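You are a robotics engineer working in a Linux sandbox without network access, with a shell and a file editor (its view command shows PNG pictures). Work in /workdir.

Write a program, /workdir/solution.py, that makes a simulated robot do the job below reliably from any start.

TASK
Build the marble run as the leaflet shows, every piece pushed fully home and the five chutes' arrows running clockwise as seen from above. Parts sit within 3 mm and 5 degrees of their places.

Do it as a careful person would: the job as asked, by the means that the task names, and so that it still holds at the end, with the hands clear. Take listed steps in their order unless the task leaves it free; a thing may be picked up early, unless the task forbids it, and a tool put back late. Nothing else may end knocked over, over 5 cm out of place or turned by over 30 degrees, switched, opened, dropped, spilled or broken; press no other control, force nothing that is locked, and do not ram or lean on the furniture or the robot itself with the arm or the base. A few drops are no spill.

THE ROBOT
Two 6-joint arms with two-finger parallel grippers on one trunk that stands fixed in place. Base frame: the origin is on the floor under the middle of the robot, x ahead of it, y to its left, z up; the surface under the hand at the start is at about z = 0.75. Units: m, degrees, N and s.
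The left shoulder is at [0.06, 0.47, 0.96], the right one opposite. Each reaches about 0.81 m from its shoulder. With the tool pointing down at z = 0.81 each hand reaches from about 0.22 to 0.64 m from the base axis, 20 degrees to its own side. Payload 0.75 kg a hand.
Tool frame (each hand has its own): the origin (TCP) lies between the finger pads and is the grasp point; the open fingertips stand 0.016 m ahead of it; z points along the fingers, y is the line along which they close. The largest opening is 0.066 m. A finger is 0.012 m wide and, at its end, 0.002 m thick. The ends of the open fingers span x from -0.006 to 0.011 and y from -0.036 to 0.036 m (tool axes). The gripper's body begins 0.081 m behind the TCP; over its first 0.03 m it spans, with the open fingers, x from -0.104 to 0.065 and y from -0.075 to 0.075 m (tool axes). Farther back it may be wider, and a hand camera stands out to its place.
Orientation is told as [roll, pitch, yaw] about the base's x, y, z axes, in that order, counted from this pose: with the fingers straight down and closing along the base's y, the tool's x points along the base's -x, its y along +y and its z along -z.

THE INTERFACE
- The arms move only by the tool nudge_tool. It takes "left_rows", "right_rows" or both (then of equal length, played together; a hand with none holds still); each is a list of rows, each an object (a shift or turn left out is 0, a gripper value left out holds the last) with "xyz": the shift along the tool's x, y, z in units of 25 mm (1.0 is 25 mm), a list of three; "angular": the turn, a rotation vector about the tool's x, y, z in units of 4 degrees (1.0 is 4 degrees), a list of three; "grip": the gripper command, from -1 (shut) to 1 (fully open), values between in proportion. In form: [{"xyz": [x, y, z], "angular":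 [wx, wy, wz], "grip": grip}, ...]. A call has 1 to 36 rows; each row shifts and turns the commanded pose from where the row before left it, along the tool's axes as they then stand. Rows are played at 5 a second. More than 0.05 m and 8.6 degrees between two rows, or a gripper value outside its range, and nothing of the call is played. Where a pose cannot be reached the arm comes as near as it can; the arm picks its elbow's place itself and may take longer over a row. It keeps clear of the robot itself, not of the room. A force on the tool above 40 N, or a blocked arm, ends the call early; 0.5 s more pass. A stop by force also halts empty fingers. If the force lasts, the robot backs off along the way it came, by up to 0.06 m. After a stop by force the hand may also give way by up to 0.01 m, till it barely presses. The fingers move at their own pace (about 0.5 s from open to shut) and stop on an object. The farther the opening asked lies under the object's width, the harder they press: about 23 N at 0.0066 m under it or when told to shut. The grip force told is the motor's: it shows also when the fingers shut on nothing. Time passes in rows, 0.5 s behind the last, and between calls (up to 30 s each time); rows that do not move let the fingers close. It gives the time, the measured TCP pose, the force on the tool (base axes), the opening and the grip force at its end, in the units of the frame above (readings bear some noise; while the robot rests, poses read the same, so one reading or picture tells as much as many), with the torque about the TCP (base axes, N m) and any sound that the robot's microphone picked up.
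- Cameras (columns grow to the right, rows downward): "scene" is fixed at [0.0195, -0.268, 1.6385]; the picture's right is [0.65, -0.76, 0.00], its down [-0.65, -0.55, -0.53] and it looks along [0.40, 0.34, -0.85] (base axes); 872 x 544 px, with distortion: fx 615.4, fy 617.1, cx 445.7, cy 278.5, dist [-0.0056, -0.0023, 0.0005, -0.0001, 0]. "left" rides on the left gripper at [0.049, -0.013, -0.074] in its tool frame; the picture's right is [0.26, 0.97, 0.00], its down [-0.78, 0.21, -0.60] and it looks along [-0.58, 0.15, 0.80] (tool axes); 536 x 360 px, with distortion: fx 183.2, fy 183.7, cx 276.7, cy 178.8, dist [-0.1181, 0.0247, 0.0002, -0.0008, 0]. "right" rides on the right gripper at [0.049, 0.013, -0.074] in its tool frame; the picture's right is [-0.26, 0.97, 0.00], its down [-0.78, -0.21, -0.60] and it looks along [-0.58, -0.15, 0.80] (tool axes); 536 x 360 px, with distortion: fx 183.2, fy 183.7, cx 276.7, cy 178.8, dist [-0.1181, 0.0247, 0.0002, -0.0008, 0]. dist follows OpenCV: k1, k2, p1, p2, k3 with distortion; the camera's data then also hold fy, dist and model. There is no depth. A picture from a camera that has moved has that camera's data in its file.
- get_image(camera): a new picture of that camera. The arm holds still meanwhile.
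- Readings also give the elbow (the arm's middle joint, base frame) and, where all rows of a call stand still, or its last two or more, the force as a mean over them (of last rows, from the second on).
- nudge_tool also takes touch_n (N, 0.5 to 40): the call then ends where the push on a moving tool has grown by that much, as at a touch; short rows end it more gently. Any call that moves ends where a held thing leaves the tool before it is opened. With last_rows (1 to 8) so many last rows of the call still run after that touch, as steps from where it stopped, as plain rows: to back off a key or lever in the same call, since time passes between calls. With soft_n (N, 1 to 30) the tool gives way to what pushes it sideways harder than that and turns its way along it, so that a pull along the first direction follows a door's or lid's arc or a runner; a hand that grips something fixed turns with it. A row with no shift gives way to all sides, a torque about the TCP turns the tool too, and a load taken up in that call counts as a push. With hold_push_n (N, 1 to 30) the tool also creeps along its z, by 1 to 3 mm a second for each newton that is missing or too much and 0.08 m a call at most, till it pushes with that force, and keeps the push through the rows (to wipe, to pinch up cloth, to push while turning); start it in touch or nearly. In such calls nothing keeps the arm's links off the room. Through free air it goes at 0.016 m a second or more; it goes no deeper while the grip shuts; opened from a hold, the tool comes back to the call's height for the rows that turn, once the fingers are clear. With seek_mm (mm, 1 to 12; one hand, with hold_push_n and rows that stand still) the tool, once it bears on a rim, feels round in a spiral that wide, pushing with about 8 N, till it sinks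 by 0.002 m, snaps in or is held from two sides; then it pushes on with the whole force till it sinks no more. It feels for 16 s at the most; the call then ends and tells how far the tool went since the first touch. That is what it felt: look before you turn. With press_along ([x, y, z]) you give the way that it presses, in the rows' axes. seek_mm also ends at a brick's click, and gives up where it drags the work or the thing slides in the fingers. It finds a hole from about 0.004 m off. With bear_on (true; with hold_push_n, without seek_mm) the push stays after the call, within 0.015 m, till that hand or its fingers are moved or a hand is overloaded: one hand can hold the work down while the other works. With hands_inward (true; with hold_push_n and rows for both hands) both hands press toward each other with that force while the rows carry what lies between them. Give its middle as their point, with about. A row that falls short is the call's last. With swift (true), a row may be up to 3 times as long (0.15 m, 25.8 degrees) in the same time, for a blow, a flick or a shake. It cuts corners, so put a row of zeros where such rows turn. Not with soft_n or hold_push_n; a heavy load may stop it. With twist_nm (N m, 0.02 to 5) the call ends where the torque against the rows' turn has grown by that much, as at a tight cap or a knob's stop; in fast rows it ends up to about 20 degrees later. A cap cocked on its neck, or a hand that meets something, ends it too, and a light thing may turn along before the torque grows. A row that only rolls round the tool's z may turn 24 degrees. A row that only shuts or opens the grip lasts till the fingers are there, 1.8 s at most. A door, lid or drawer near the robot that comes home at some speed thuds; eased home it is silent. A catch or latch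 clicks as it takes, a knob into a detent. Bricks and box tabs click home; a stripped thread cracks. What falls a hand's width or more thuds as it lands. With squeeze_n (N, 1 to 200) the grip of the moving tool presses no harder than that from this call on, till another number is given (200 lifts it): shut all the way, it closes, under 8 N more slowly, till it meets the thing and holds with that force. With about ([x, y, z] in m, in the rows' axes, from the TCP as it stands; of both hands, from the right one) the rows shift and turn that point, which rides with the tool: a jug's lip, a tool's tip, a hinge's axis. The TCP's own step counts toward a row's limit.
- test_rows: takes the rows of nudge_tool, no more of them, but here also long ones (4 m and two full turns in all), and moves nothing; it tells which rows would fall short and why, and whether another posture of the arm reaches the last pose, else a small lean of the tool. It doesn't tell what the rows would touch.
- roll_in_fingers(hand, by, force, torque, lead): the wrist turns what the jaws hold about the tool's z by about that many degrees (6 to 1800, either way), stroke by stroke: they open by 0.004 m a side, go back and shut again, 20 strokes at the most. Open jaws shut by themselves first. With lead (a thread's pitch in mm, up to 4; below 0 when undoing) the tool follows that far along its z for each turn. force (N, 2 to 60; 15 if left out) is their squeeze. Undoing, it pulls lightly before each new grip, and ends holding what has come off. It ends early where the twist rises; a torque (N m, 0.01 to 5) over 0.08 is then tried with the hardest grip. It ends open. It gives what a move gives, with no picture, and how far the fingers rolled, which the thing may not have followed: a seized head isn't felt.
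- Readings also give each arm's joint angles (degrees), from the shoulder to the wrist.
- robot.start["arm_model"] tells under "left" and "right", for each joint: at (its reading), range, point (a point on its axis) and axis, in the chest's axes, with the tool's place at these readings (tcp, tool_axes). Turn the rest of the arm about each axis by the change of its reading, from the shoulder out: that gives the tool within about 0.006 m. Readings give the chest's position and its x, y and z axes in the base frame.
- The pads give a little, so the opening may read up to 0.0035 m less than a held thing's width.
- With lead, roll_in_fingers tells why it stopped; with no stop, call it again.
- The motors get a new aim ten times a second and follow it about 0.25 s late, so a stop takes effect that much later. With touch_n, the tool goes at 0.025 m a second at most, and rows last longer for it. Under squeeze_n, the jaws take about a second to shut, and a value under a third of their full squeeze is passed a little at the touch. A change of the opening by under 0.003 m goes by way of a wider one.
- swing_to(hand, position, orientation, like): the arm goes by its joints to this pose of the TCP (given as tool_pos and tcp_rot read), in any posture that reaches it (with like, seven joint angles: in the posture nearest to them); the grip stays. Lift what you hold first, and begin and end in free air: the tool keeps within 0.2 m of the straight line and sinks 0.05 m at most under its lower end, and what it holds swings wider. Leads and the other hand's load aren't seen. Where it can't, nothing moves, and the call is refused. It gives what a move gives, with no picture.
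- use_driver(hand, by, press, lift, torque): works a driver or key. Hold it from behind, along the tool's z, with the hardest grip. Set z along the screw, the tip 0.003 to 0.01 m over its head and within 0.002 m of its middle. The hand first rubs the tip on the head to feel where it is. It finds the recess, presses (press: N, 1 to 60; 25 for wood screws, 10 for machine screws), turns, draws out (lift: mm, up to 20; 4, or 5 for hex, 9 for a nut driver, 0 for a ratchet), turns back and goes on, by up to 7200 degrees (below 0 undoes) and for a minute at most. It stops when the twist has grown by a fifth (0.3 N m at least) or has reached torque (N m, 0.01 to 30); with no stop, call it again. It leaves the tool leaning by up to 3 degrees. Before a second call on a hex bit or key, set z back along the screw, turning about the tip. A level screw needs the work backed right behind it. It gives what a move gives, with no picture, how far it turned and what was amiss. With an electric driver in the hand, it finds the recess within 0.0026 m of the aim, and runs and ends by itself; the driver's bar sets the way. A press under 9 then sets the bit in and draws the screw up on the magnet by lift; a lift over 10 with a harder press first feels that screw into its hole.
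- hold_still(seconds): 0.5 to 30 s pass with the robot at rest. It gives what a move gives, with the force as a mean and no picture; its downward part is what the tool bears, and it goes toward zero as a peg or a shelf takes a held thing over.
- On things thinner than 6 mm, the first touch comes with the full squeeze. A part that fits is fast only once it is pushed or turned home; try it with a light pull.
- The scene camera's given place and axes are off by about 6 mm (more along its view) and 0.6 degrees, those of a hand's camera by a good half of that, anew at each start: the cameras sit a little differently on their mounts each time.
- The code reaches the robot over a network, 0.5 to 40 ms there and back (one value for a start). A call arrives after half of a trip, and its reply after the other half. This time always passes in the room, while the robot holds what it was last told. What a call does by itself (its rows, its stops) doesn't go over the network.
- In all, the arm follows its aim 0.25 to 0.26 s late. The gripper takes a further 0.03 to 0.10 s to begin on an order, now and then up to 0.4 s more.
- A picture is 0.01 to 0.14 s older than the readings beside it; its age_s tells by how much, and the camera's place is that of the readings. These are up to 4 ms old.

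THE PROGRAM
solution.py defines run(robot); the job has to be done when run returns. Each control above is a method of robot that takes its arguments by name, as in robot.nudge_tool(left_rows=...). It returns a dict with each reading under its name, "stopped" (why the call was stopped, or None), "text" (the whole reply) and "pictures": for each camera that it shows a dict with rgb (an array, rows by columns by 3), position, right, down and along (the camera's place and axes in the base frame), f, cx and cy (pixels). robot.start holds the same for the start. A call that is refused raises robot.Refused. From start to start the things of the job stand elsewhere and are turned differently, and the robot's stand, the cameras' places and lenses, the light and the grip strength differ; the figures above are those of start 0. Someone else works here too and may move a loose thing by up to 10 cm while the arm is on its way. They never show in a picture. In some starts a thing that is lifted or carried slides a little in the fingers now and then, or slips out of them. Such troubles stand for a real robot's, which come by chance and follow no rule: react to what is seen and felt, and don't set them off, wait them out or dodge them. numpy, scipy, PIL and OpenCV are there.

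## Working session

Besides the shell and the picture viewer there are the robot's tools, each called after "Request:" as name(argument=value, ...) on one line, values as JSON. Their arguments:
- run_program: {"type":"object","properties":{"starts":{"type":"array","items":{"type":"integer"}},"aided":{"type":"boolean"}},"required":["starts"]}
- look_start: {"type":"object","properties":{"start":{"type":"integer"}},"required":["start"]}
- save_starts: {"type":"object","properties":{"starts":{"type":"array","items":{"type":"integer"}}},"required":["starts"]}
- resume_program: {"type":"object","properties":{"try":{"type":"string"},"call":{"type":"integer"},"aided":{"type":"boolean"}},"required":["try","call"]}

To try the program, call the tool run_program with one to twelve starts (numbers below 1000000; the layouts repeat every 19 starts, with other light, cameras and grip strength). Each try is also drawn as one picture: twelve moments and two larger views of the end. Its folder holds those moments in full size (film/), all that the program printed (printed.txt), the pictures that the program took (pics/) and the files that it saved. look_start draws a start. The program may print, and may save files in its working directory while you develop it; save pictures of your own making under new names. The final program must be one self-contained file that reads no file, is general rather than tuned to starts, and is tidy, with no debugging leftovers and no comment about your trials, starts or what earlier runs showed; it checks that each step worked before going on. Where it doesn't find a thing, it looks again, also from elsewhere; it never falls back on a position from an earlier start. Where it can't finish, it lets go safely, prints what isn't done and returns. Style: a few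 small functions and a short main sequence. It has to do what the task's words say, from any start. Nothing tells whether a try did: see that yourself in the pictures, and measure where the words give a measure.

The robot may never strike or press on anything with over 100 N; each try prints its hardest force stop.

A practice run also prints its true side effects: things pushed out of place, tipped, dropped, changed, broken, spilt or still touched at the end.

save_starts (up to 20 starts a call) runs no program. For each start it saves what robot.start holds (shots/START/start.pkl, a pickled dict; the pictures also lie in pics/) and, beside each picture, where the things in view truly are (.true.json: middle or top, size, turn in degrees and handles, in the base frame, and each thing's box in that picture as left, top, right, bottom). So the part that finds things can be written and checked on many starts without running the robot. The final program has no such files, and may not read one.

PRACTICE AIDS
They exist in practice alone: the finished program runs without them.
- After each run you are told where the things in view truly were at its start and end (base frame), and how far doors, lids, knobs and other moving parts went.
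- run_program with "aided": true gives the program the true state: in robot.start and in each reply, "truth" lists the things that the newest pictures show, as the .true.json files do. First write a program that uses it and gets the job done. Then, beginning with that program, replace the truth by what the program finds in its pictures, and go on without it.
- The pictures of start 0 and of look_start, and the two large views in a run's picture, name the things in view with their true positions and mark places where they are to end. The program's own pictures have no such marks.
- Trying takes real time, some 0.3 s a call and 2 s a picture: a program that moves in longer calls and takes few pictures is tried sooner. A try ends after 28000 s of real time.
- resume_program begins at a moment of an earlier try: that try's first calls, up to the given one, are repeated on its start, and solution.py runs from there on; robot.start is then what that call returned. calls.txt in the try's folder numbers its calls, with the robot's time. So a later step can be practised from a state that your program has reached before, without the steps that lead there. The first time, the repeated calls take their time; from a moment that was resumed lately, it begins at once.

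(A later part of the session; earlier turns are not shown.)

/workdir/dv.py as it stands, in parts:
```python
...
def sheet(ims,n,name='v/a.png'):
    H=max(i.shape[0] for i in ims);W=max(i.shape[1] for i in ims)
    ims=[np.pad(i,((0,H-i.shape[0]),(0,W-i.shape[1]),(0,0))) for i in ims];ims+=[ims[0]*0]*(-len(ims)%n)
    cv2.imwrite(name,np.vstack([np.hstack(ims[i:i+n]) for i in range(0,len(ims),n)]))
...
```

View /workdir/v/b.png

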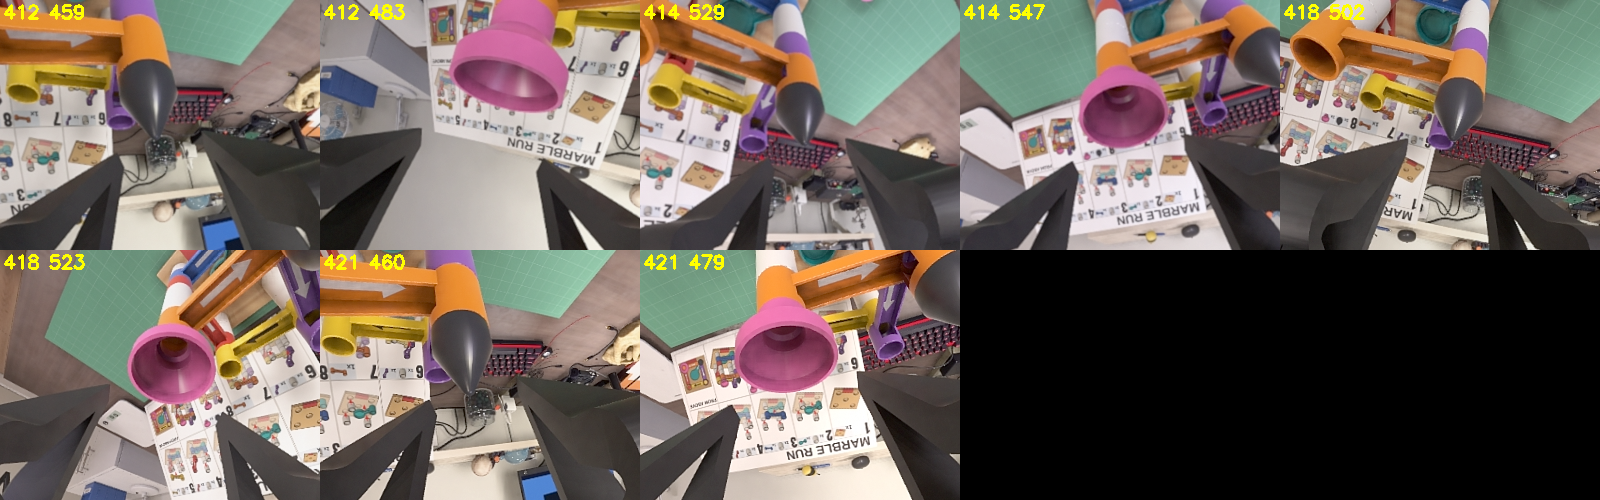

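View /workdir/v/c.png

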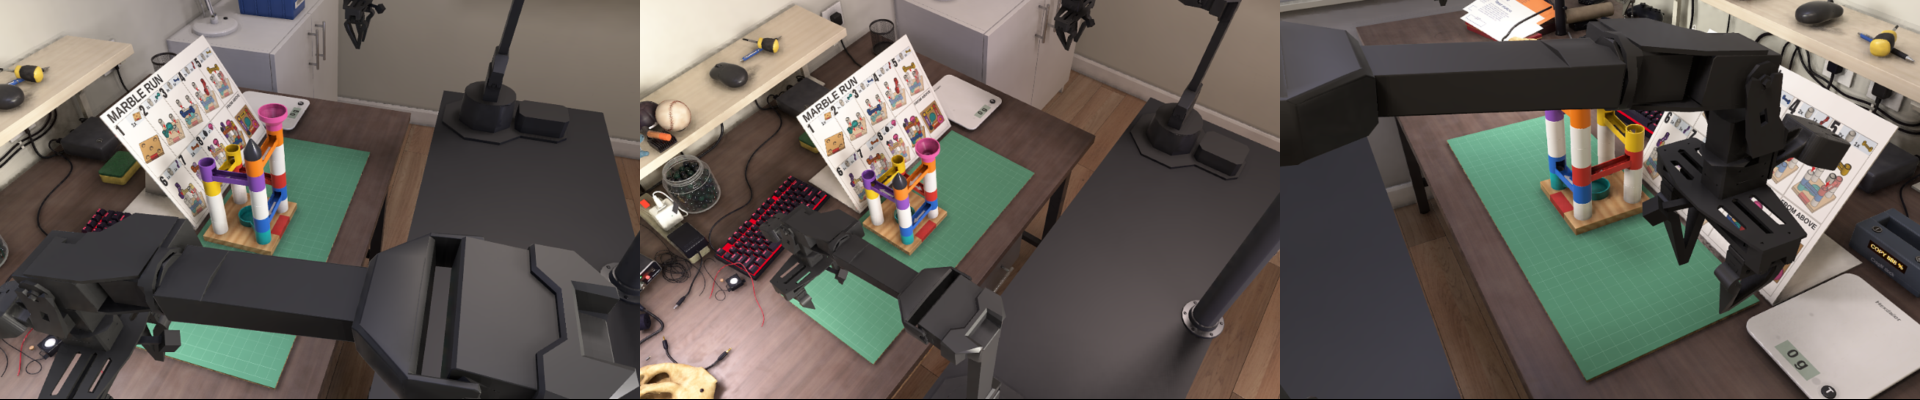

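Request:
run_program(starts=[423,424,425,426,427,428,429,430,431,432,433,434])

```text
start 423: the program ran to its end; ended at 779 s after 447 calls; force stops 0; side effects: none; picture: runs/032_start423/film.png
truly, at the start (base frame, m): finish dish middle [0.387, 0.029, 0.778], turned -87.0 degrees; blue chute middle [0.662, 0.184, 0.772], turned 91.0 degrees; red chute middle [0.349, -0.096, 0.775], turned -34.0 degrees; yellow chute middle [0.45, 0.285, 0.778], turned 88.0 degrees; purple chute middle [0.515, 0.29, 0.778], turned -92.0 degrees; orange chute middle [0.381, 0.362, 0.775], turned -88.0 degrees; column tube middle [0.58, -0.1, 0.778], turned -90.0 degrees; column tube middle [0.58, -0.163, 0.778], turned -90.0 degrees; column tube middle [0.53, -0.203, 0.778], turned 19.0 degrees; column tube middle [0.271, -0.177, 0.765], turned 89.0 degrees; column tube middle [0.52, -0.121, 0.778], turned -151.0 degrees; column tube middle [0.502, -0.252, 0.778], turned 93.0 degrees; column tube middle [0.464, -0.109, 0.778], turned 100.0 degrees; column tube middle [0.416, -0.191, 0.778], turned -60.0 degrees; column tube middle [0.537, 0.149, 0.778], turned 98.0 degrees; column tube middle [0.31, 0.076, 0.772], turned 154.0 degrees
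truly, at the end (base frame, m): finish dish middle [0.497, 0.052, 0.786], turned -45.0 degrees; blue chute middle [0.468, 0.03, 0.822], turned 90.0 degrees; red chute middle [0.518, -0.019, 0.857], turned -180.0 degrees; yellow chute middle [0.568, 0.03, 0.893], turned -90.0 degrees; purple chute middle [0.518, 0.08, 0.929], turned 0.0 degrees; orange chute middle [0.468, 0.031, 0.965], turned 90.0 degrees; column tube middle [0.468, -0.019, 0.893], turned -121.0 degrees; column tube middle [0.568, 0.08, 0.857], turned -121.0 degrees; column tube middle [0.568, -0.019, 0.822], turned 95.0 degrees; column tube middle [0.469, -0.019, 0.929], turned -76.0 degrees; column tube middle [0.468, 0.08, 0.893], turned 169.0 degrees; column tube middle [0.468, -0.019, 0.786], turned 150.0 degrees; column tube middle [0.468, 0.08, 0.857], turned 63.0 degrees; column tube middle [0.568, -0.019, 0.786], turned -111.0 degrees; column tube middle [0.568, 0.08, 0.822], turned 54.0 degrees; column tube middle [0.568, 0.08, 0.786], turned 60.0 degrees
Trying again: the tube piece isn't where it was.
The marble run is built.

start 424: the program ran to its end; ended at 767 s after 436 calls; force stops 0; side effects: none; picture: runs/032_start424/film.png
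truly, at the start (base frame, m): finish dish middle [0.391, 0.012, 0.776], turned 6.0 degrees; blue chute middle [0.63, 0.285, 0.778], turned -88.0 degrees; red chute middle [0.398, -0.062, 0.775], turned 175.0 degrees; yellow chute middle [0.43, 0.275, 0.778], turned 177.0 degrees; purple chute middle [0.565, 0.29, 0.778], turned -92.0 degrees; orange chute middle [0.429, 0.379, 0.775], turned 104.0 degrees; column tube middle [0.63, -0.1, 0.778], turned -90.0 degrees; column tube middle [0.63, -0.163, 0.778], turned -90.0 degrees; column tube middle [0.61, -0.258, 0.778], turned 21.0 degrees; column tube middle [0.564, -0.1, 0.778], turned -90.0 degrees; column tube middle [0.478, -0.237, 0.778], turned -74.0 degrees; column tube middle [0.509, -0.121, 0.778], turned 106.0 degrees; column tube middle [0.348, -0.205, 0.772], turned 179.0 degrees; column tube middle [0.403, -0.253, 0.778], turned 1.0 degrees; column tube middle [0.71, 0.251, 0.772], turned 91.0 degrees; column tube middle [0.496, 0.366, 0.777], turned 70.0 degrees
truly, at the end (base frame, m): finish dish middle [0.547, 0.052, 0.786], turned -45.0 degrees; blue chute middle [0.518, 0.031, 0.822], turned 90.0 degrees; red chute middle [0.567, -0.019, 0.857], turned -180.0 degrees; yellow chute middle [0.616, 0.031, 0.893], turned -90.0 degrees; purple chute middle [0.567, 0.081, 0.929], turned 0.0 degrees; orange chute middle [0.517, 0.031, 0.965], turned 90.0 degrees; column tube middle [0.516, -0.019, 0.929], turned -101.0 degrees; column tube middle [0.517, -0.019, 0.893], turned -95.0 degrees; column tube middle [0.517, -0.019, 0.786], turned 6.0 degrees; column tube middle [0.517, 0.081, 0.893], turned -120.0 degrees; column tube middle [0.617, -0.019, 0.786], turned -147.0 degrees; column tube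 middle [0.518, 0.081, 0.857], turned 155.0 degrees; column tube middle [0.617, -0.019, 0.822], turned -71.0 degrees; column tube middle [0.616, 0.081, 0.857], turned 69.0 degrees; column tube middle [0.617, 0.081, 0.786], turned 147.0 degrees; marble funnel middle [0.517, -0.019, 1.001], turned -76.0 degrees
The marble run is built.

start 425: the program ran to its end; ended at 788 s after 435 calls; force stops 0; side effects: none; picture: runs/032_start425/film.png
truly, at the start (base frame, m): finish dish middle [0.387, -0.021, 0.778], turned -87.0 degrees; blue chute middle [0.58, 0.235, 0.778], turned -88.0 degrees; red chute middle [0.432, -0.201, 0.778], turned 4.0 degrees; yellow chute middle [0.45, 0.235, 0.778], turned 88.0 degrees; purple chute middle [0.515, 0.24, 0.778], turned -92.0 degrees; orange chute middle [0.351, 0.128, 0.778], turned -91.0 degrees; column tube middle [0.575, -0.163, 0.778], turned -96.0 degrees; column tube middle [0.56, -0.226, 0.778], turned -40.0 degrees; column tube middle [0.557, -0.303, 0.778], turned 95.0 degrees; column tube middle [0.498, 0.105, 0.778], turned 179.0 degrees; column tube middle [0.31, -0.261, 0.772], turned 28.0 degrees; column tube middle [0.503, -0.278, 0.778], turned -116.0 degrees; column tube middle [0.391, -0.15, 0.778], turned -179.0 degrees; column tube middle [0.301, -0.192, 0.772], turned 71.0 degrees; column tube middle [0.575, 0.115, 0.778], turned -90.0 degrees; column tube middle [0.276, -0.01, 0.765], turned -85.0 degrees
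truly, at the end (base frame, m): finish dish middle [0.497, 0.002, 0.786], turned -45.0 degrees; blue chute middle [0.468, -0.02, 0.822], turned 90.0 degrees; red chute middle [0.518, -0.07, 0.857], turned -179.0 degrees; yellow chute middle [0.568, -0.019, 0.893], turned -89.0 degrees; purple chute middle [0.517, 0.03, 0.929], turned 0.0 degrees; orange chute middle [0.467, -0.019, 0.965], turned 90.0 degrees; column tube middle [0.567, 0.031, 0.857], turned -120.0 degrees; column tube middle [0.569, -0.069, 0.786], turned 15.0 degrees; column tube middle [0.469, -0.07, 0.786], turned 98.0 degrees; column tube middle [0.568, 0.031, 0.786], turned 141.0 degrees; column tube middle [0.568, -0.069, 0.822], turned -40.0 degrees; marble funnel middle [0.467, -0.069, 1.001], turned -111.0 degrees; spire middle [0.466, 0.031, 1.001], turned 148.0 degrees; kitchen scale tare button middle [0.584, -0.525, 0.769], slid to -0.0 (shut 0.0, open 0.002); kitchen scale middle [0.67, -0.47, 0.759], turned -90.0 degrees; plush toy middle [0.633, 0.628, 0.771]
truly, parts that move: kitchen scale tare button slides from 0 (shut) to 2 (open) mm: -0 at the start, -0 to -0 on the way, -0 at the end
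The marble run is built.

start 426: the program ran to its end; ended at 795 s after 451 calls; force stops 0; side effects: none; picture: runs/032_start426/film.png
truly, at the start (base frame, m): finish dish middle [0.387, -0.021, 0.778], turned -87.0 degrees; blue chute middle [0.58, 0.235, 0.778], turned -88.0 degrees; red chute middle [0.375, -0.205, 0.778], turned 93.0 degrees; yellow chute middle [0.45, 0.235, 0.778], turned 88.0 degrees; purple chute middle [0.515, 0.24, 0.778], turned -92.0 degrees; orange chute middle [0.34, 0.274, 0.775], turned 27.0 degrees; column tube middle [0.58, -0.15, 0.778], turned -90.0 degrees; column tube middle [0.539, -0.208, 0.778], turned -23.0 degrees; column tube middle [0.566, -0.319, 0.778], turned 41.0 degrees; column tube middle [0.301, -0.157, 0.772], turned 82.0 degrees; column tube middle [0.458, -0.135, 0.778], turned -1.0 degrees; column tube middle [0.503, -0.265, 0.778], turned -72.0 degrees; column tube middle [0.3, -0.305, 0.772], turned -46.0 degrees; column tube middle [0.448, -0.213, 0.778], turned -90.0 degrees; column tube middle [0.66, 0.098, 0.765], turned -93.0 degrees; column tube middle [0.305, -0.098, 0.772], turned 1.0 degrees
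truly, at the end (base frame, m): finish dish middle [0.497, 0.001, 0.786], turned -44.0 degrees; blue chute middle [0.468, -0.021, 0.822], turned 91.0 degrees; red chute middle [0.518, -0.07, 0.857], turned -180.0 degrees; yellow chute middle [0.567, -0.02, 0.893], turned -89.0 degrees; purple chute middle [0.517, 0.029, 0.929], turned 1.0 degrees; orange chute middle [0.467, -0.021, 0.965], turned 90.0 degrees; column tube middle [0.468, -0.071, 0.893], turned -127.0 degrees; column tube middle [0.467, 0.028, 0.893], turned -79.0 degrees; column tube middle [0.569, -0.07, 0.786], turned 142.0 degrees; column tube middle [0.567, 0.029, 0.822], turned 91.0 degrees; column tube middle [0.467, 0.029, 0.857], turned -57.0 degrees; column tube middle [0.568, -0.07, 0.822], turned -157.0 degrees; column tube middle [0.469, -0.071, 0.786], turned -157.0 degrees; column tube middle [0.567, 0.03, 0.857], turned -161.0 degrees; column tube middle [0.468, -0.071, 0.929], turned -134.0 degrees; column tube middle [0.568, 0.03, 0.786], turned -7.0 degrees
The marble run is built.

start 427: the program ran to its end; ended at 695 s after 408 calls; force stops 0; side effects: none; picture: runs/032_start427/film.png
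truly, at the start (base frame, m): finish dish middle [0.361, 0.081, 0.778], turned -71.0 degrees; blue chute middle [0.654, 0.254, 0.772], turned 95.0 degrees; red chute middle [0.38, -0.309, 0.778], turned -89.0 degrees; yellow chute middle [0.413, 0.321, 0.775], turned 111.0 degrees; purple chute middle [0.506, 0.162, 0.778], turned -49.0 degrees; orange chute middle [0.321, 0.32, 0.772], turned -101.0 degrees; column tube middle [0.566, -0.162, 0.778], turned 59.0 degrees; column tube middle [0.58, -0.213, 0.778], turned -90.0 degrees; column tube middle [0.526, -0.313, 0.778], turned 51.0 degrees; column tube middle [0.411, -0.112, 0.778], turned 168.0 degrees; column tube middle [0.448, -0.166, 0.778], turned -179.0 degrees; column tube middle [0.271, -0.233, 0.766], turned -86.0 degrees; column tube middle [0.309, -0.132, 0.772], turned -2.0 degrees; column tube middle [0.506, -0.208, 0.778], turned -104.0 degrees; column tube middle [0.665, 0.09, 0.772], turned -172.0 degrees; column tube middle [0.39, -0.031, 0.778], turned -166.0 degrees
truly, at the end (base frame, m): finish dish middle [0.497, 0.001, 0.786], turned -45.0 degrees; blue chute middle [0.468, -0.02, 0.822], turned 90.0 degrees; red chute middle [0.517, -0.071, 0.857], turned 179.0 degrees; yellow chute middle [0.567, -0.022, 0.893], turned -91.0 degrees; purple chute middle [0.518, 0.029, 0.929], turned -1.0 degrees; orange chute middle [0.467, -0.02, 0.965], turned 89.0 degrees; column tube middle [0.468, 0.029, 0.893], turned 70.0 degrees; column tube middle [0.567, -0.072, 0.822], turned -116.0 degrees; column tube middle [0.568, -0.071, 0.786], turned 155.0 degrees; column tube middle [0.568, 0.028, 0.857], turned -151.0 degrees; column tube middle [0.468, 0.03, 0.857], turned 147.0 degrees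; column tube middle [0.467, -0.07, 0.929], turned 91.0 degrees; column tube middle [0.467, -0.07, 0.786], turned -5.0 degrees; column tube middle [0.568, 0.029, 0.822], turned -170.0 degrees; column tube middle [0.569, 0.029, 0.786], turned -123.0 degrees; marble funnel middle [0.466, -0.07, 1.001], turned 153.0 degrees
The marble run is built.

start 428: the program ran to its end; ended at 717 s after 420 calls; force stops 0; side effects: none; picture: runs/032_start428/film.png
truly, at the start (base frame, m): finish dish middle [0.349, 0.091, 0.778], turned 162.0 degrees; blue chute middle [0.58, 0.385, 0.778], turned -88.0 degrees; red chute middle [0.375, -0.055, 0.778], turned 93.0 degrees; yellow chute middle [0.45, 0.385, 0.778], turned 88.0 degrees; purple chute middle [0.5, 0.393, 0.778], turned -90.0 degrees; orange chute middle [0.342, 0.351, 0.775], turned -27.0 degrees; column tube middle [0.58, 0.0, 0.778], turned -90.0 degrees; column tube middle [0.547, -0.049, 0.778], turned -93.0 degrees; column tube middle [0.58, -0.126, 0.778], turned -90.0 degrees; column tube middle [0.388, 0.168, 0.778], turned -24.0 degrees; column tube middle [0.458, -0.141, 0.778], turned -141.0 degrees; column tube middle [0.523, 0.013, 0.778], turned 168.0 degrees; column tube middle [0.315, -0.075, 0.772], turned -33.0 degrees; column tube middle [0.427, -0.081, 0.778], turned 99.0 degrees; column tube middle [0.663, 0.373, 0.772], turned 166.0 degrees; column tube middle [0.34, 0.251, 0.778], turned -171.0 degrees
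truly, at the end (base frame, m): finish dish middle [0.498, 0.151, 0.786], turned -45.0 degrees; blue chute middle [0.469, 0.131, 0.822], turned 90.0 degrees; red chute middle [0.519, 0.08, 0.857], turned 180.0 degrees; yellow chute middle [0.569, 0.13, 0.893], turned -90.0 degrees; purple chute middle [0.519, 0.18, 0.929], turned 0.0 degrees; orange chute middle [0.469, 0.13, 0.965], turned 90.0 degrees; column tube middle [0.469, 0.08, 0.929], turned -82.0 degrees; column tube middle [0.568, 0.179, 0.857], turned -37.0 degrees; column tube middle [0.469, 0.18, 0.893], turned 44.0 degrees; column tube middle [0.569, 0.18, 0.786], turned 127.0 degrees; column tube middle [0.469, 0.18, 0.857], turned -85.0 degrees; column tube middle [0.469, 0.08, 0.893], turned 155.0 degrees; column tube middle [0.569, 0.08, 0.786], turned -18.0 degrees; column tube middle [0.569, 0.08, 0.822], turned 114.0 degrees; column tube middle [0.569, 0.179, 0.822], turned -179.0 degrees; column tube middle [0.469, 0.081, 0.786], turned 169.0 degrees
The marble run is built.

start 429: the program ran to its end; ended at 845 s after 471 calls; force stops 0; side effects: none; picture: runs/032_start429/film.png
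truly, at the start (base frame, m): finish dish middle [0.284, 0.011, 0.776], turned 65.0 degrees; blue chute middle [0.53, 0.285, 0.778], turned -88.0 degrees; red chute middle [0.325, -0.155, 0.778], turned 93.0 degrees; yellow chute middle [0.4, 0.285, 0.778], turned 88.0 degrees; purple chute middle [0.471, 0.241, 0.778], turned 92.0 degrees; orange chute middle [0.256, 0.251, 0.772], turned -95.0 degrees; column tube middle [0.53, -0.1, 0.778], turned -90.0 degrees; column tube middle [0.522, -0.176, 0.778], turned -121.0 degrees; column tube middle [0.53, -0.226, 0.778], turned -90.0 degrees; column tube middle [0.464, -0.1, 0.778], turned -90.0 degrees; column tube middle [0.264, -0.228, 0.774], turned 177.0 degrees; column tube middle [0.475, -0.253, 0.778], turned -7.0 degrees; column tube middle [0.398, -0.1, 0.778], turned -90.0 degrees; column tube middle [0.398, -0.163, 0.778], turned -90.0 degrees; column tube middle [0.559, 0.151, 0.778], turned 56.0 degrees; column tube middle [0.342, 0.366, 0.777], turned 67.0 degrees
truly, at the end (base frame, m): finish dish middle [0.447, 0.053, 0.786], turned -45.0 degrees; blue chute middle [0.418, 0.031, 0.822], turned 90.0 degrees; red chute middle [0.467, -0.019, 0.857], turned -180.0 degrees; yellow chute middle [0.517, 0.031, 0.893], turned -90.0 degrees; purple chute middle [0.468, 0.081, 0.929], turned 0.0 degrees; orange chute middle [0.417, 0.031, 0.965], turned 90.0 degrees; column tube middle [0.417, -0.019, 0.929], turned -130.0 degrees; column tube middle [0.418, 0.081, 0.857], turned -150.0 degrees; column tube middle [0.418, 0.081, 0.893], turned -119.0 degrees; column tube middle [0.417, -0.019, 0.893], turned 167.0 degrees; column tube middle [0.518, -0.018, 0.786], turned 56.0 degrees; column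 tube middle [0.517, -0.018, 0.822], turned -84.0 degrees; column tube middle [0.518, 0.081, 0.822], turned -46.0 degrees; column tube middle [0.517, 0.082, 0.857], turned -155.0 degrees; column tube middle [0.418, -0.019, 0.786], turned 65.0 degrees; column tube middle [0.518, 0.081, 0.786], turned -58.0 degrees
Trying again: the blue piece isn't where it was.
Trying again: the spire piece isn't where it was.
The marble run is built.

start 430: the program ran to its end; ended at 809 s after 460 calls; force stops 0; side effects: none; picture: runs/032_start430/film.png
truly, at the start (base frame, m): finish dish middle [0.313, 0.292, 0.772], turned -89.0 degrees; blue chute middle [0.621, 0.349, 0.775], turned 121.0 degrees; red chute middle [0.406, -0.196, 0.778], turned 32.0 degrees; yellow chute middle [0.45, 0.335, 0.778], turned 88.0 degrees; purple chute middle [0.515, 0.34, 0.778], turned -92.0 degrees; orange chute middle [0.38, 0.335, 0.778], turned -87.0 degrees; column tube middle [0.536, -0.035, 0.778], turned 67.0 degrees; column tube middle [0.58, -0.113, 0.778], turned -90.0 degrees; column tube middle [0.594, -0.213, 0.778], turned -153.0 degrees; column tube middle [0.532, 0.195, 0.778], turned -59.0 degrees; column tube middle [0.514, -0.113, 0.778], turned -90.0 degrees; column tube middle [0.524, -0.182, 0.778], turned 12.0 degrees; column tube middle [0.272, 0.021, 0.766], turned -90.0 degrees; column tube middle [0.375, -0.067, 0.778], turned -161.0 degrees; column tube middle [0.649, 0.245, 0.772], turned -82.0 degrees; column tube middle [0.34, 0.185, 0.778], turned -97.0 degrees
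truly, at the end (base frame, m): finish dish middle [0.495, 0.103, 0.786], turned -45.0 degrees; blue chute middle [0.466, 0.081, 0.822], turned 91.0 degrees; red chute middle [0.516, 0.032, 0.857], turned -179.0 degrees; yellow chute middle [0.566, 0.082, 0.893], turned -89.0 degrees; purple chute middle [0.515, 0.132, 0.929], turned 1.0 degrees; orange chute middle [0.465, 0.082, 0.965], turned 91.0 degrees; column tube middle [0.466, 0.031, 0.893], turned 94.0 degrees; column tube middle [0.465, 0.131, 0.893], turned -87.0 degrees; column tube middle [0.567, 0.033, 0.822], turned -178.0 degrees; column tube middle [0.467, 0.032, 0.786], turned -3.0 degrees; column tube middle [0.465, 0.131, 0.857], turned -39.0 degrees; column tube middle [0.466, 0.032, 0.929], turned 48.0 degrees; column tube middle [0.567, 0.032, 0.786], turned -116.0 degrees; marble funnel middle [0.466, 0.032, 1.001], turned -50.0 degrees; spire middle [0.464, 0.132, 1.001], turned 123.0 degrees; kitchen scale tare button middle [0.584, -0.425, 0.769], slid to -0.0 (shut 0.0, open 0.002)
truly, parts that move: kitchen scale tare button slides from 0 (shut) to 2 (open) mm: -0 at the start, -0 to -0 on the way, -0 at the end
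Trying again: the tube piece has shifted in the fingers.
The marble run is built.

start 431: the program ran to its end; ended at 785 s after 441 calls; force stops 0; side effects: none; picture: runs/032_start431/film.png
truly, at the start (base frame, m): finish dish middle [0.341, -0.036, 0.778], turned 118.0 degrees; blue chute middle [0.58, 0.235, 0.778], turned -88.0 degrees; red chute middle [0.375, -0.205, 0.778], turned 93.0 degrees; yellow chute middle [0.45, 0.235, 0.778], turned 88.0 degrees; purple chute middle [0.515, 0.24, 0.778], turned -92.0 degrees; orange chute middle [0.38, 0.235, 0.778], turned -87.0 degrees; column tube middle [0.527, -0.286, 0.778], turned 94.0 degrees; column tube middle [0.574, -0.15, 0.778], turned 99.0 degrees; column tube middle [0.58, -0.276, 0.778], turned -90.0 degrees; column tube middle [0.482, -0.158, 0.778], turned 1.0 degrees; column tube middle [0.481, -0.224, 0.778], turned 96.0 degrees; column tube middle [0.437, -0.273, 0.778], turned 97.0 degrees; column tube middle [0.302, -0.146, 0.772], turned -179.0 degrees; column tube middle [0.363, -0.304, 0.778], turned 71.0 degrees; column tube middle [0.663, 0.102, 0.772], turned 140.0 degrees; column tube middle [0.299, 0.237, 0.772], turned 121.0 degrees
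truly, at the end (base frame, m): finish dish middle [0.498, -0.001, 0.786], turned -45.0 degrees; blue chute middle [0.468, -0.022, 0.822], turned 90.0 degrees; red chute middle [0.518, -0.072, 0.857], turned 180.0 degrees; yellow chute middle [0.568, -0.021, 0.893], turned -90.0 degrees; purple chute middle [0.517, 0.029, 0.929], turned 0.0 degrees; orange chute middle [0.467, -0.021, 0.965], turned 90.0 degrees; column tube middle [0.568, -0.072, 0.822], turned 21.0 degrees; column tube middle [0.468, -0.072, 0.893], turned 26.0 degrees; column tube middle [0.569, -0.072, 0.786], turned -33.0 degrees; column tube middle [0.467, 0.028, 0.893], turned -74.0 degrees; column tube middle [0.568, 0.028, 0.857], turned 60.0 degrees; column tube middle [0.469, -0.072, 0.786], turned -42.0 degrees; column tube middle [0.568, 0.028, 0.822], turned -144.0 degrees; column tube middle [0.468, 0.028, 0.857], turned 144.0 degrees; column tube middle [0.569, 0.029, 0.786], turned 1.0 degrees; marble funnel middle [0.467, -0.071, 1.001], turned -88.0 degrees
The marble run is built.

start 432: the program ran to its end; ended at 839 s after 454 calls; force stops 0; side effects: none; picture: runs/032_start432/film.png
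truly, at the start (base frame, m): finish dish middle [0.296, 0.059, 0.778], turned 145.0 degrees; blue chute middle [0.593, 0.257, 0.769], turned -110.0 degrees; red chute middle [0.325, -0.155, 0.778], turned 93.0 degrees; yellow chute middle [0.374, 0.28, 0.778], turned -120.0 degrees; purple chute middle [0.465, 0.29, 0.778], turned -92.0 degrees; orange chute middle [0.234, 0.374, 0.766], turned 85.0 degrees; column tube middle [0.53, -0.1, 0.778], turned -90.0 degrees; column tube middle [0.53, -0.163, 0.778], turned -90.0 degrees; column tube middle [0.516, -0.259, 0.778], turned -123.0 degrees; column tube middle [0.26, -0.201, 0.772], turned -108.0 degrees; column tube middle [0.394, -0.12, 0.778], turned -12.0 degrees; column tube middle [0.411, -0.258, 0.778], turned 116.0 degrees; column tube middle [0.244, -0.112, 0.772], turned 10.0 degrees; column tube middle [0.355, -0.257, 0.778], turned -153.0 degrees; column tube middle [0.525, 0.165, 0.778], turned -90.0 degrees; column tube middle [0.458, 0.182, 0.778], turned -178.0 degrees
truly, at the end (base frame, m): finish dish middle [0.449, 0.052, 0.786], turned -45.0 degrees; blue chute middle [0.419, 0.03, 0.822], turned 90.0 degrees; red chute middle [0.469, -0.02, 0.857], turned -180.0 degrees; yellow chute middle [0.519, 0.031, 0.893], turned -89.0 degrees; purple chute middle [0.469, 0.081, 0.929], turned 0.0 degrees; orange chute middle [0.419, 0.03, 0.965], turned 90.0 degrees; column tube middle [0.42, -0.02, 0.929], turned -164.0 degrees; column tube middle [0.418, 0.08, 0.893], turned -128.0 degrees; column tube middle [0.52, -0.019, 0.786], turned 168.0 degrees; column tube middle [0.42, -0.02, 0.893], turned -47.0 degrees; column tube middle [0.52, -0.019, 0.822], turned -108.0 degrees; column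 tube middle [0.42, -0.02, 0.786], turned -60.0 degrees; column tube middle [0.419, 0.08, 0.857], turned 90.0 degrees; column tube middle [0.52, 0.081, 0.786], turned -104.0 degrees; marble funnel middle [0.419, -0.02, 1.001], turned 16.0 degrees; spire middle [0.418, 0.08, 1.001], turned 117.0 degrees
The marble run is built.

start 433: the program ran to its end; ended at 794 s after 455 calls; force stops 0; side effects: none; picture: runs/032_start433/film.png
truly, at the start (base frame, m): finish dish middle [0.387, -0.071, 0.778], turned -87.0 degrees; blue chute middle [0.58, 0.185, 0.778], turned -88.0 degrees; red chute middle [0.358, -0.36, 0.778], turned -85.0 degrees; yellow chute middle [0.45, 0.185, 0.778], turned 88.0 degrees; purple chute middle [0.515, 0.19, 0.778], turned -92.0 degrees; orange chute middle [0.35, 0.254, 0.775], turned -63.0 degrees; column tube middle [0.58, -0.2, 0.778], turned -90.0 degrees; column tube middle [0.58, -0.263, 0.778], turned -90.0 degrees; column tube middle [0.58, -0.326, 0.778], turned -90.0 degrees; column tube middle [0.514, -0.2, 0.778], turned -90.0 degrees; column tube middle [0.514, -0.263, 0.778], turned -90.0 degrees; column tube middle [0.295, -0.229, 0.772], turned -142.0 degrees; column tube middle [0.31, -0.014, 0.772], turned 62.0 degrees; column tube middle [0.51, -0.326, 0.778], turned -20.0 degrees; column tube middle [0.604, 0.067, 0.778], turned 163.0 degrees; column tube middle [0.454, -0.197, 0.778], turned 33.0 degrees
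truly, at the end (base frame, m): finish dish middle [0.497, -0.047, 0.786], turned -45.0 degrees; blue chute middle [0.468, -0.068, 0.822], turned 90.0 degrees; red chute middle [0.518, -0.118, 0.857], turned 180.0 degrees; yellow chute middle [0.567, -0.069, 0.893], turned -90.0 degrees; purple chute middle [0.517, -0.019, 0.929], turned 0.0 degrees; orange chute middle [0.467, -0.068, 0.965], turned 90.0 degrees; column tube middle [0.467, -0.118, 0.893], turned -166.0 degrees; column tube middle [0.467, -0.018, 0.893], turned -71.0 degrees; column tube middle [0.467, -0.018, 0.857], turned 47.0 degrees; column tube middle [0.568, -0.118, 0.786], turned -167.0 degrees; column tube middle [0.568, -0.019, 0.857], turned -5.0 degrees; column tube middle [0.568, -0.118, 0.822], turned 142.0 degrees; column tube middle [0.568, -0.018, 0.786], turned 3.0 degrees; column tube middle [0.468, -0.118, 0.786], turned -172.0 degrees; column tube middle [0.467, -0.118, 0.929], turned -179.0 degrees; column tube middle [0.568, -0.018, 0.822], turned 98.0 degrees
Trying again: the tube piece isn't where it was.
The marble run is built.

start 434: the program ran to its end; ended at 900 s after 513 calls; force stops 0; side effects: none; picture: runs/032_start434/film.png
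truly, at the start (base frame, m): finish dish middle [0.383, 0.032, 0.778], turned 101.0 degrees; blue chute middle [0.58, 0.285, 0.778], turned -88.0 degrees; red chute middle [0.321, -0.202, 0.775], turned -71.0 degrees; yellow chute middle [0.45, 0.285, 0.778], turned 88.0 degrees; purple chute middle [0.515, 0.29, 0.778], turned -92.0 degrees; orange chute middle [0.388, 0.3, 0.778], turned 100.0 degrees; column tube middle [0.549, -0.101, 0.778], turned 103.0 degrees; column tube middle [0.58, -0.163, 0.778], turned -90.0 degrees; column tube middle [0.58, -0.226, 0.778], turned -90.0 degrees; column tube middle [0.317, 0.144, 0.772], turned -43.0 degrees; column tube middle [0.503, -0.15, 0.778], turned -1.0 degrees; column tube middle [0.514, -0.226, 0.778], turned -90.0 degrees; column tube middle [0.416, -0.234, 0.778], turned -101.0 degrees; column tube middle [0.448, -0.163, 0.778], turned -90.0 degrees; column tube middle [0.654, 0.142, 0.772], turned 66.0 degrees; column tube middle [0.299, -0.002, 0.772], turned 177.0 degrees
truly, at the end (base frame, m): finish dish middle [0.497, 0.051, 0.786], turned -45.0 degrees; blue chute middle [0.468, 0.031, 0.822], turned 89.0 degrees; red chute middle [0.517, -0.02, 0.857], turned 179.0 degrees; yellow chute middle [0.567, 0.03, 0.893], turned -90.0 degrees; purple chute middle [0.518, 0.08, 0.929], turned 0.0 degrees; orange chute middle [0.467, 0.03, 0.965], turned 89.0 degrees; column tube middle [0.467, -0.02, 0.929], turned 126.0 degrees; column tube middle [0.567, -0.02, 0.822], turned -150.0 degrees; column tube middle [0.568, -0.02, 0.786], turned 166.0 degrees; column tube middle [0.467, -0.02, 0.786], turned -153.0 degrees; column tube middle [0.567, 0.08, 0.857], turned 116.0 degrees; column tube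 middle [0.567, 0.08, 0.822], turned -110.0 degrees; marble funnel middle [0.466, -0.019, 1.001], turned -33.0 degrees; spire middle [0.468, 0.08, 1.001], turned -76.0 degrees; kitchen scale tare button middle [0.584, -0.475, 0.769], slid to -0.0 (shut 0.0, open 0.002); kitchen scale middle [0.67, -0.42, 0.759], turned -90.0 degrees
truly, parts that move: kitchen scale tare button slides from 0 (shut) to 2 (open) mm: -0 at the start, -0 to -0 on the way, -0 at the end
Trying again: the blue piece has shifted in the fingers.
Trying again: the blue piece isn't where it was.
Trying again: the yellow piece isn't where it was.
The marble run is built.
```

```bash
cd /workdir && python - <<'E'
import cv2,glob,numpy as np
from dv import sheet
ims=[]
for r in sorted(glob.glob('runs/032*')):
    ps=sorted(glob.glob(r+'/pics/*.png'),key=lambda f:int(f.split('/')[-1].split('_')[0]))
    row=[cv2.imread(p)[0:220,130:400] for p in (ps[-5],ps[-1])]
    c=np.hstack(row);c=(255*(c/255.)**.75).astype(np.uint8);cv2.putText(c,r.split('start')[1],(3,18),0,.6,(0,255,255),2);ims.append(c)
sheet(ims,3)
import shutil;shutil.copy('v/a.png','v/b.png')
ims=[]
for r in sorted(glob.glob('runs/032*')):
    c=cv2.imread(sorted(glob.glob(r+'/film/*'))[-1])[40:340,120:520].copy();cv2.putText(c,r.split('start')[1],(3,18),0,.6,(0,255,255),2);ims.append(c)
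sheet(ims,4)
E
grep -il "thud" runs/031*/calls.txt runs/032*/calls.txt; head -5 runs/032_start434/calls.txt; cmp solution.py final_031.py && echo same; grep -nE "open\(|pickle|truth|np\.load|imwrite|imread" solution.py
```

```text
1 1.8 s swing_to
2 3.3 s swing_to
3 7.2 s nudge_tool
4 7.2 s get_image
5 11.1 s nudge_tool
same
```

View /workdir/v/b.png

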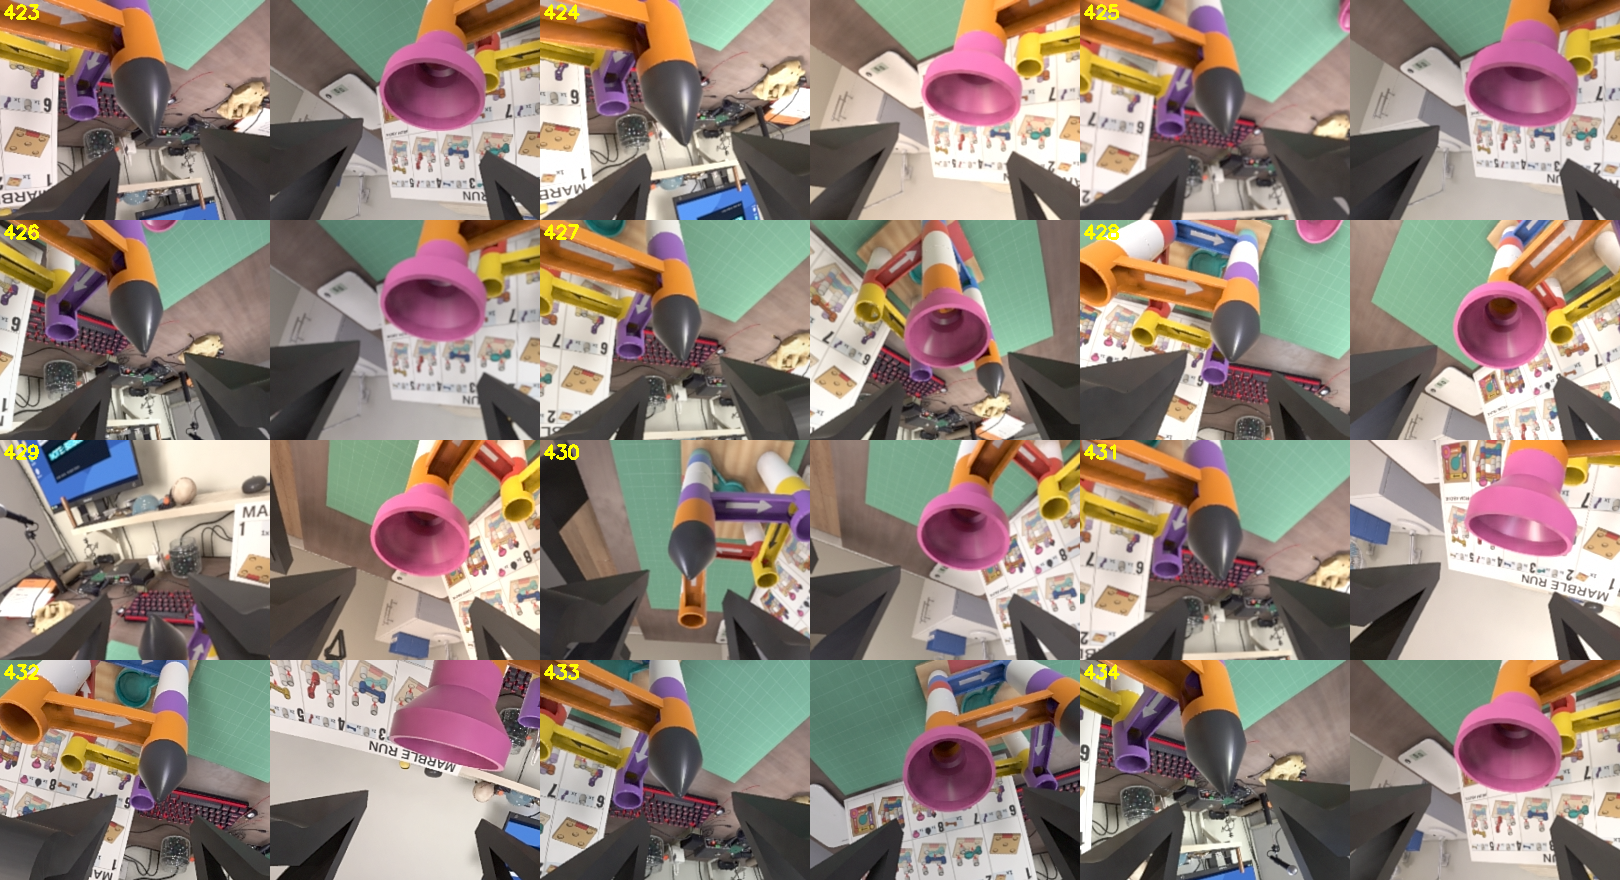

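View /workdir/v/a.png

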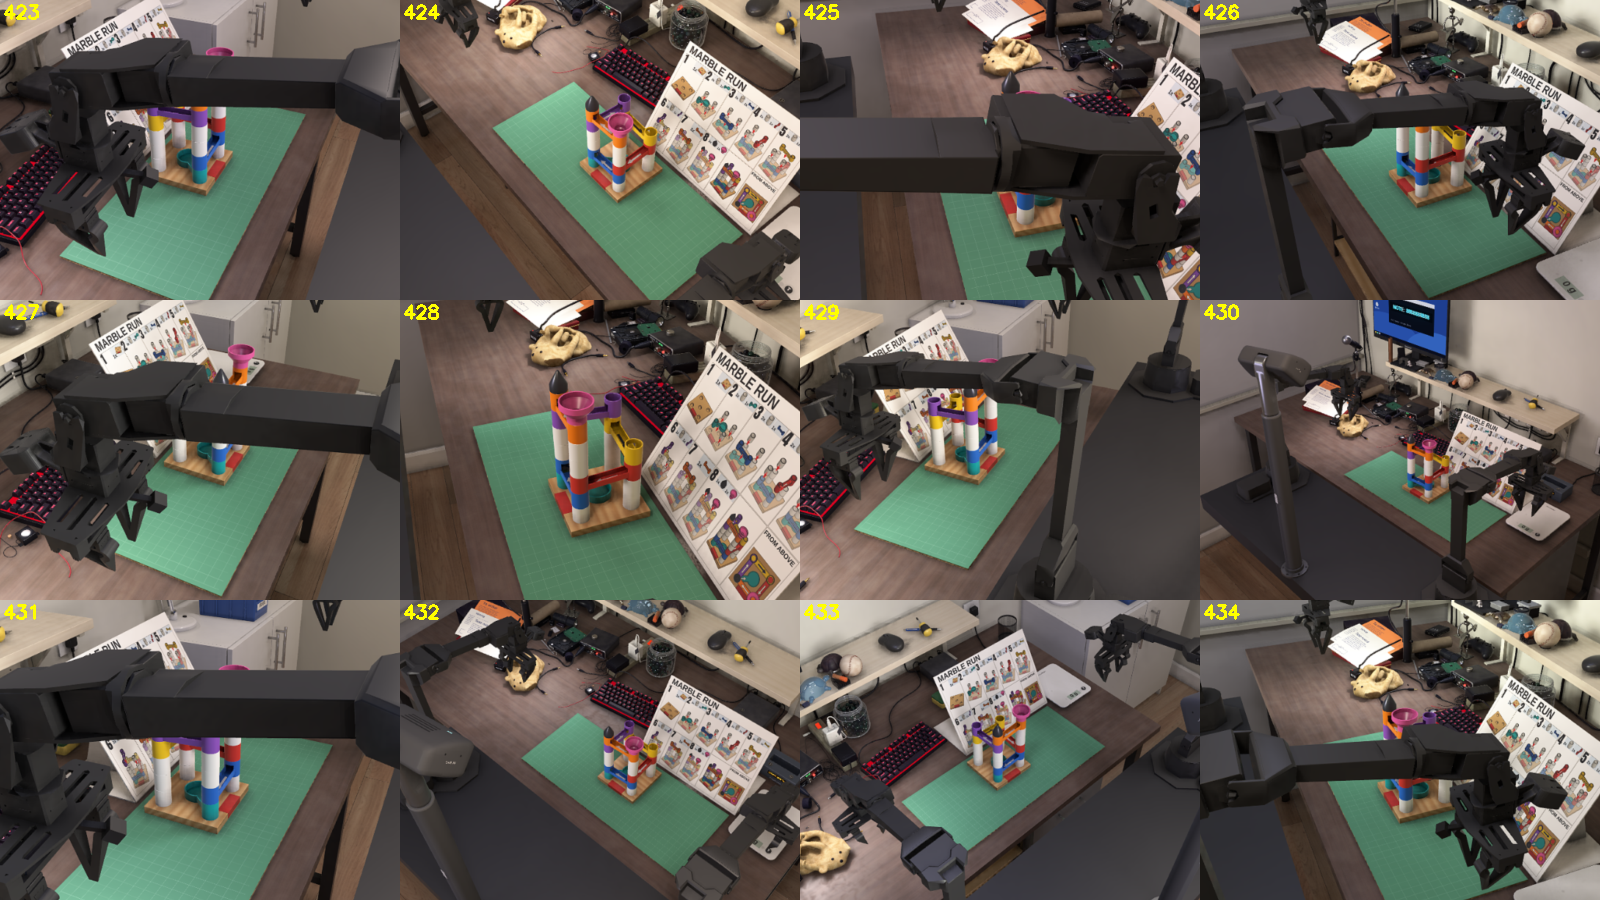

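```bash
cd /workdir && python - <<'E'
import cv2,glob,numpy as np
from dv import sheet
ps=sorted(glob.glob('runs/032_start429/pics/*.png'),key=lambda f:int(f.split('/')[-1].split('_')[0]))
ims=[(255*(cv2.imread(p)/255.)**.75).astype(np.uint8) for p in (ps[-5],ps[-2],ps[-1])]
sheet(ims,3)
E
tail -60 solution.py
```

```text
            release(arm, opening_for(piece.shape))
            check_seated(arm, scene, piece)
        else:
            put_down(arm, scene, move.goal, move.tool)
    except Setback:
        scene.bad_poses.append(shifted(arm.pose, -HOVER / 2 * Z))
        free_hand(move, scene)
        raise


def free_hand(move, scene):
    """After a setback, puts a piece that is still held back where it came from."""
    arm = move.arm
    for _ in range(3):
        with contextlib.suppress(Setback):
            if arm.load and arm.opening < 15 * MM:
                release(arm, move.opening)
            elif arm.load:
                put_down(arm, scene, move.piece.pose, move.piece.pose @ move.grip)
    if arm.load:
        release(arm, move.opening)


def build(arms, scene):
    """Fills the seats in their order, looking around anew after each setback."""
    tries, in_doubt = Counter(), False
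    while scene.open_seats:
        stage = len(scene.built)
        tries[stage] += 1 + in_doubt
        if tries[stage] > 14:
            raise Setback("too many tries without headway")
        try:
            if in_doubt or scene.missing:
                search(arms, scene, 25 * MM * circle(7)[tries.total() % 7])
            if not scene.open_seats:
                return
            move, in_doubt = next_move(arms, scene), False
            for arm in arms:
                if arm is not move.arm:
                    park(arm, scene)
            carry_out(move, scene)
        except Setback as setback:
            print(f"Trying again: {setback}.")
            in_doubt = True


def run(robot):
    arms, scene = [Arm(robot, "left"), Arm(robot, "right")], None
    try:
        for arm in arms:
            arm.swing(REST)
        scene = survey(arms)
        build(arms, scene)
        print("The marble run is built.")
    except Setback as setback:
        unbuilt = scene.open_seats if scene else SEATS
        print(f"Not finished: {setback}. Not in place: {', '.join(seat.kind for seat in unbuilt)}.")
    for arm in arms if scene else ():
        with contextlib.suppress(Setback):
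            park(arm, scene)
```

View /workdir/v/a.png

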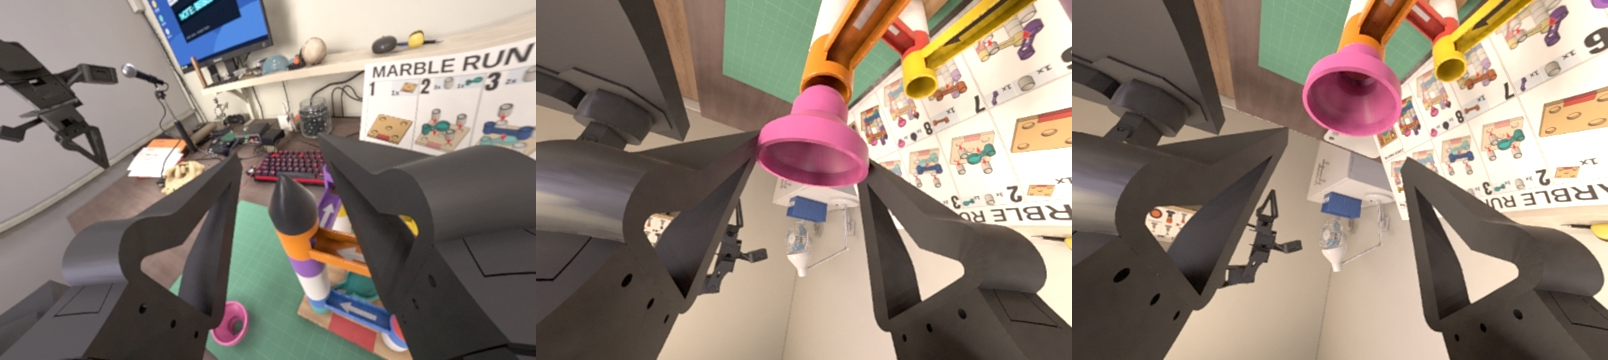

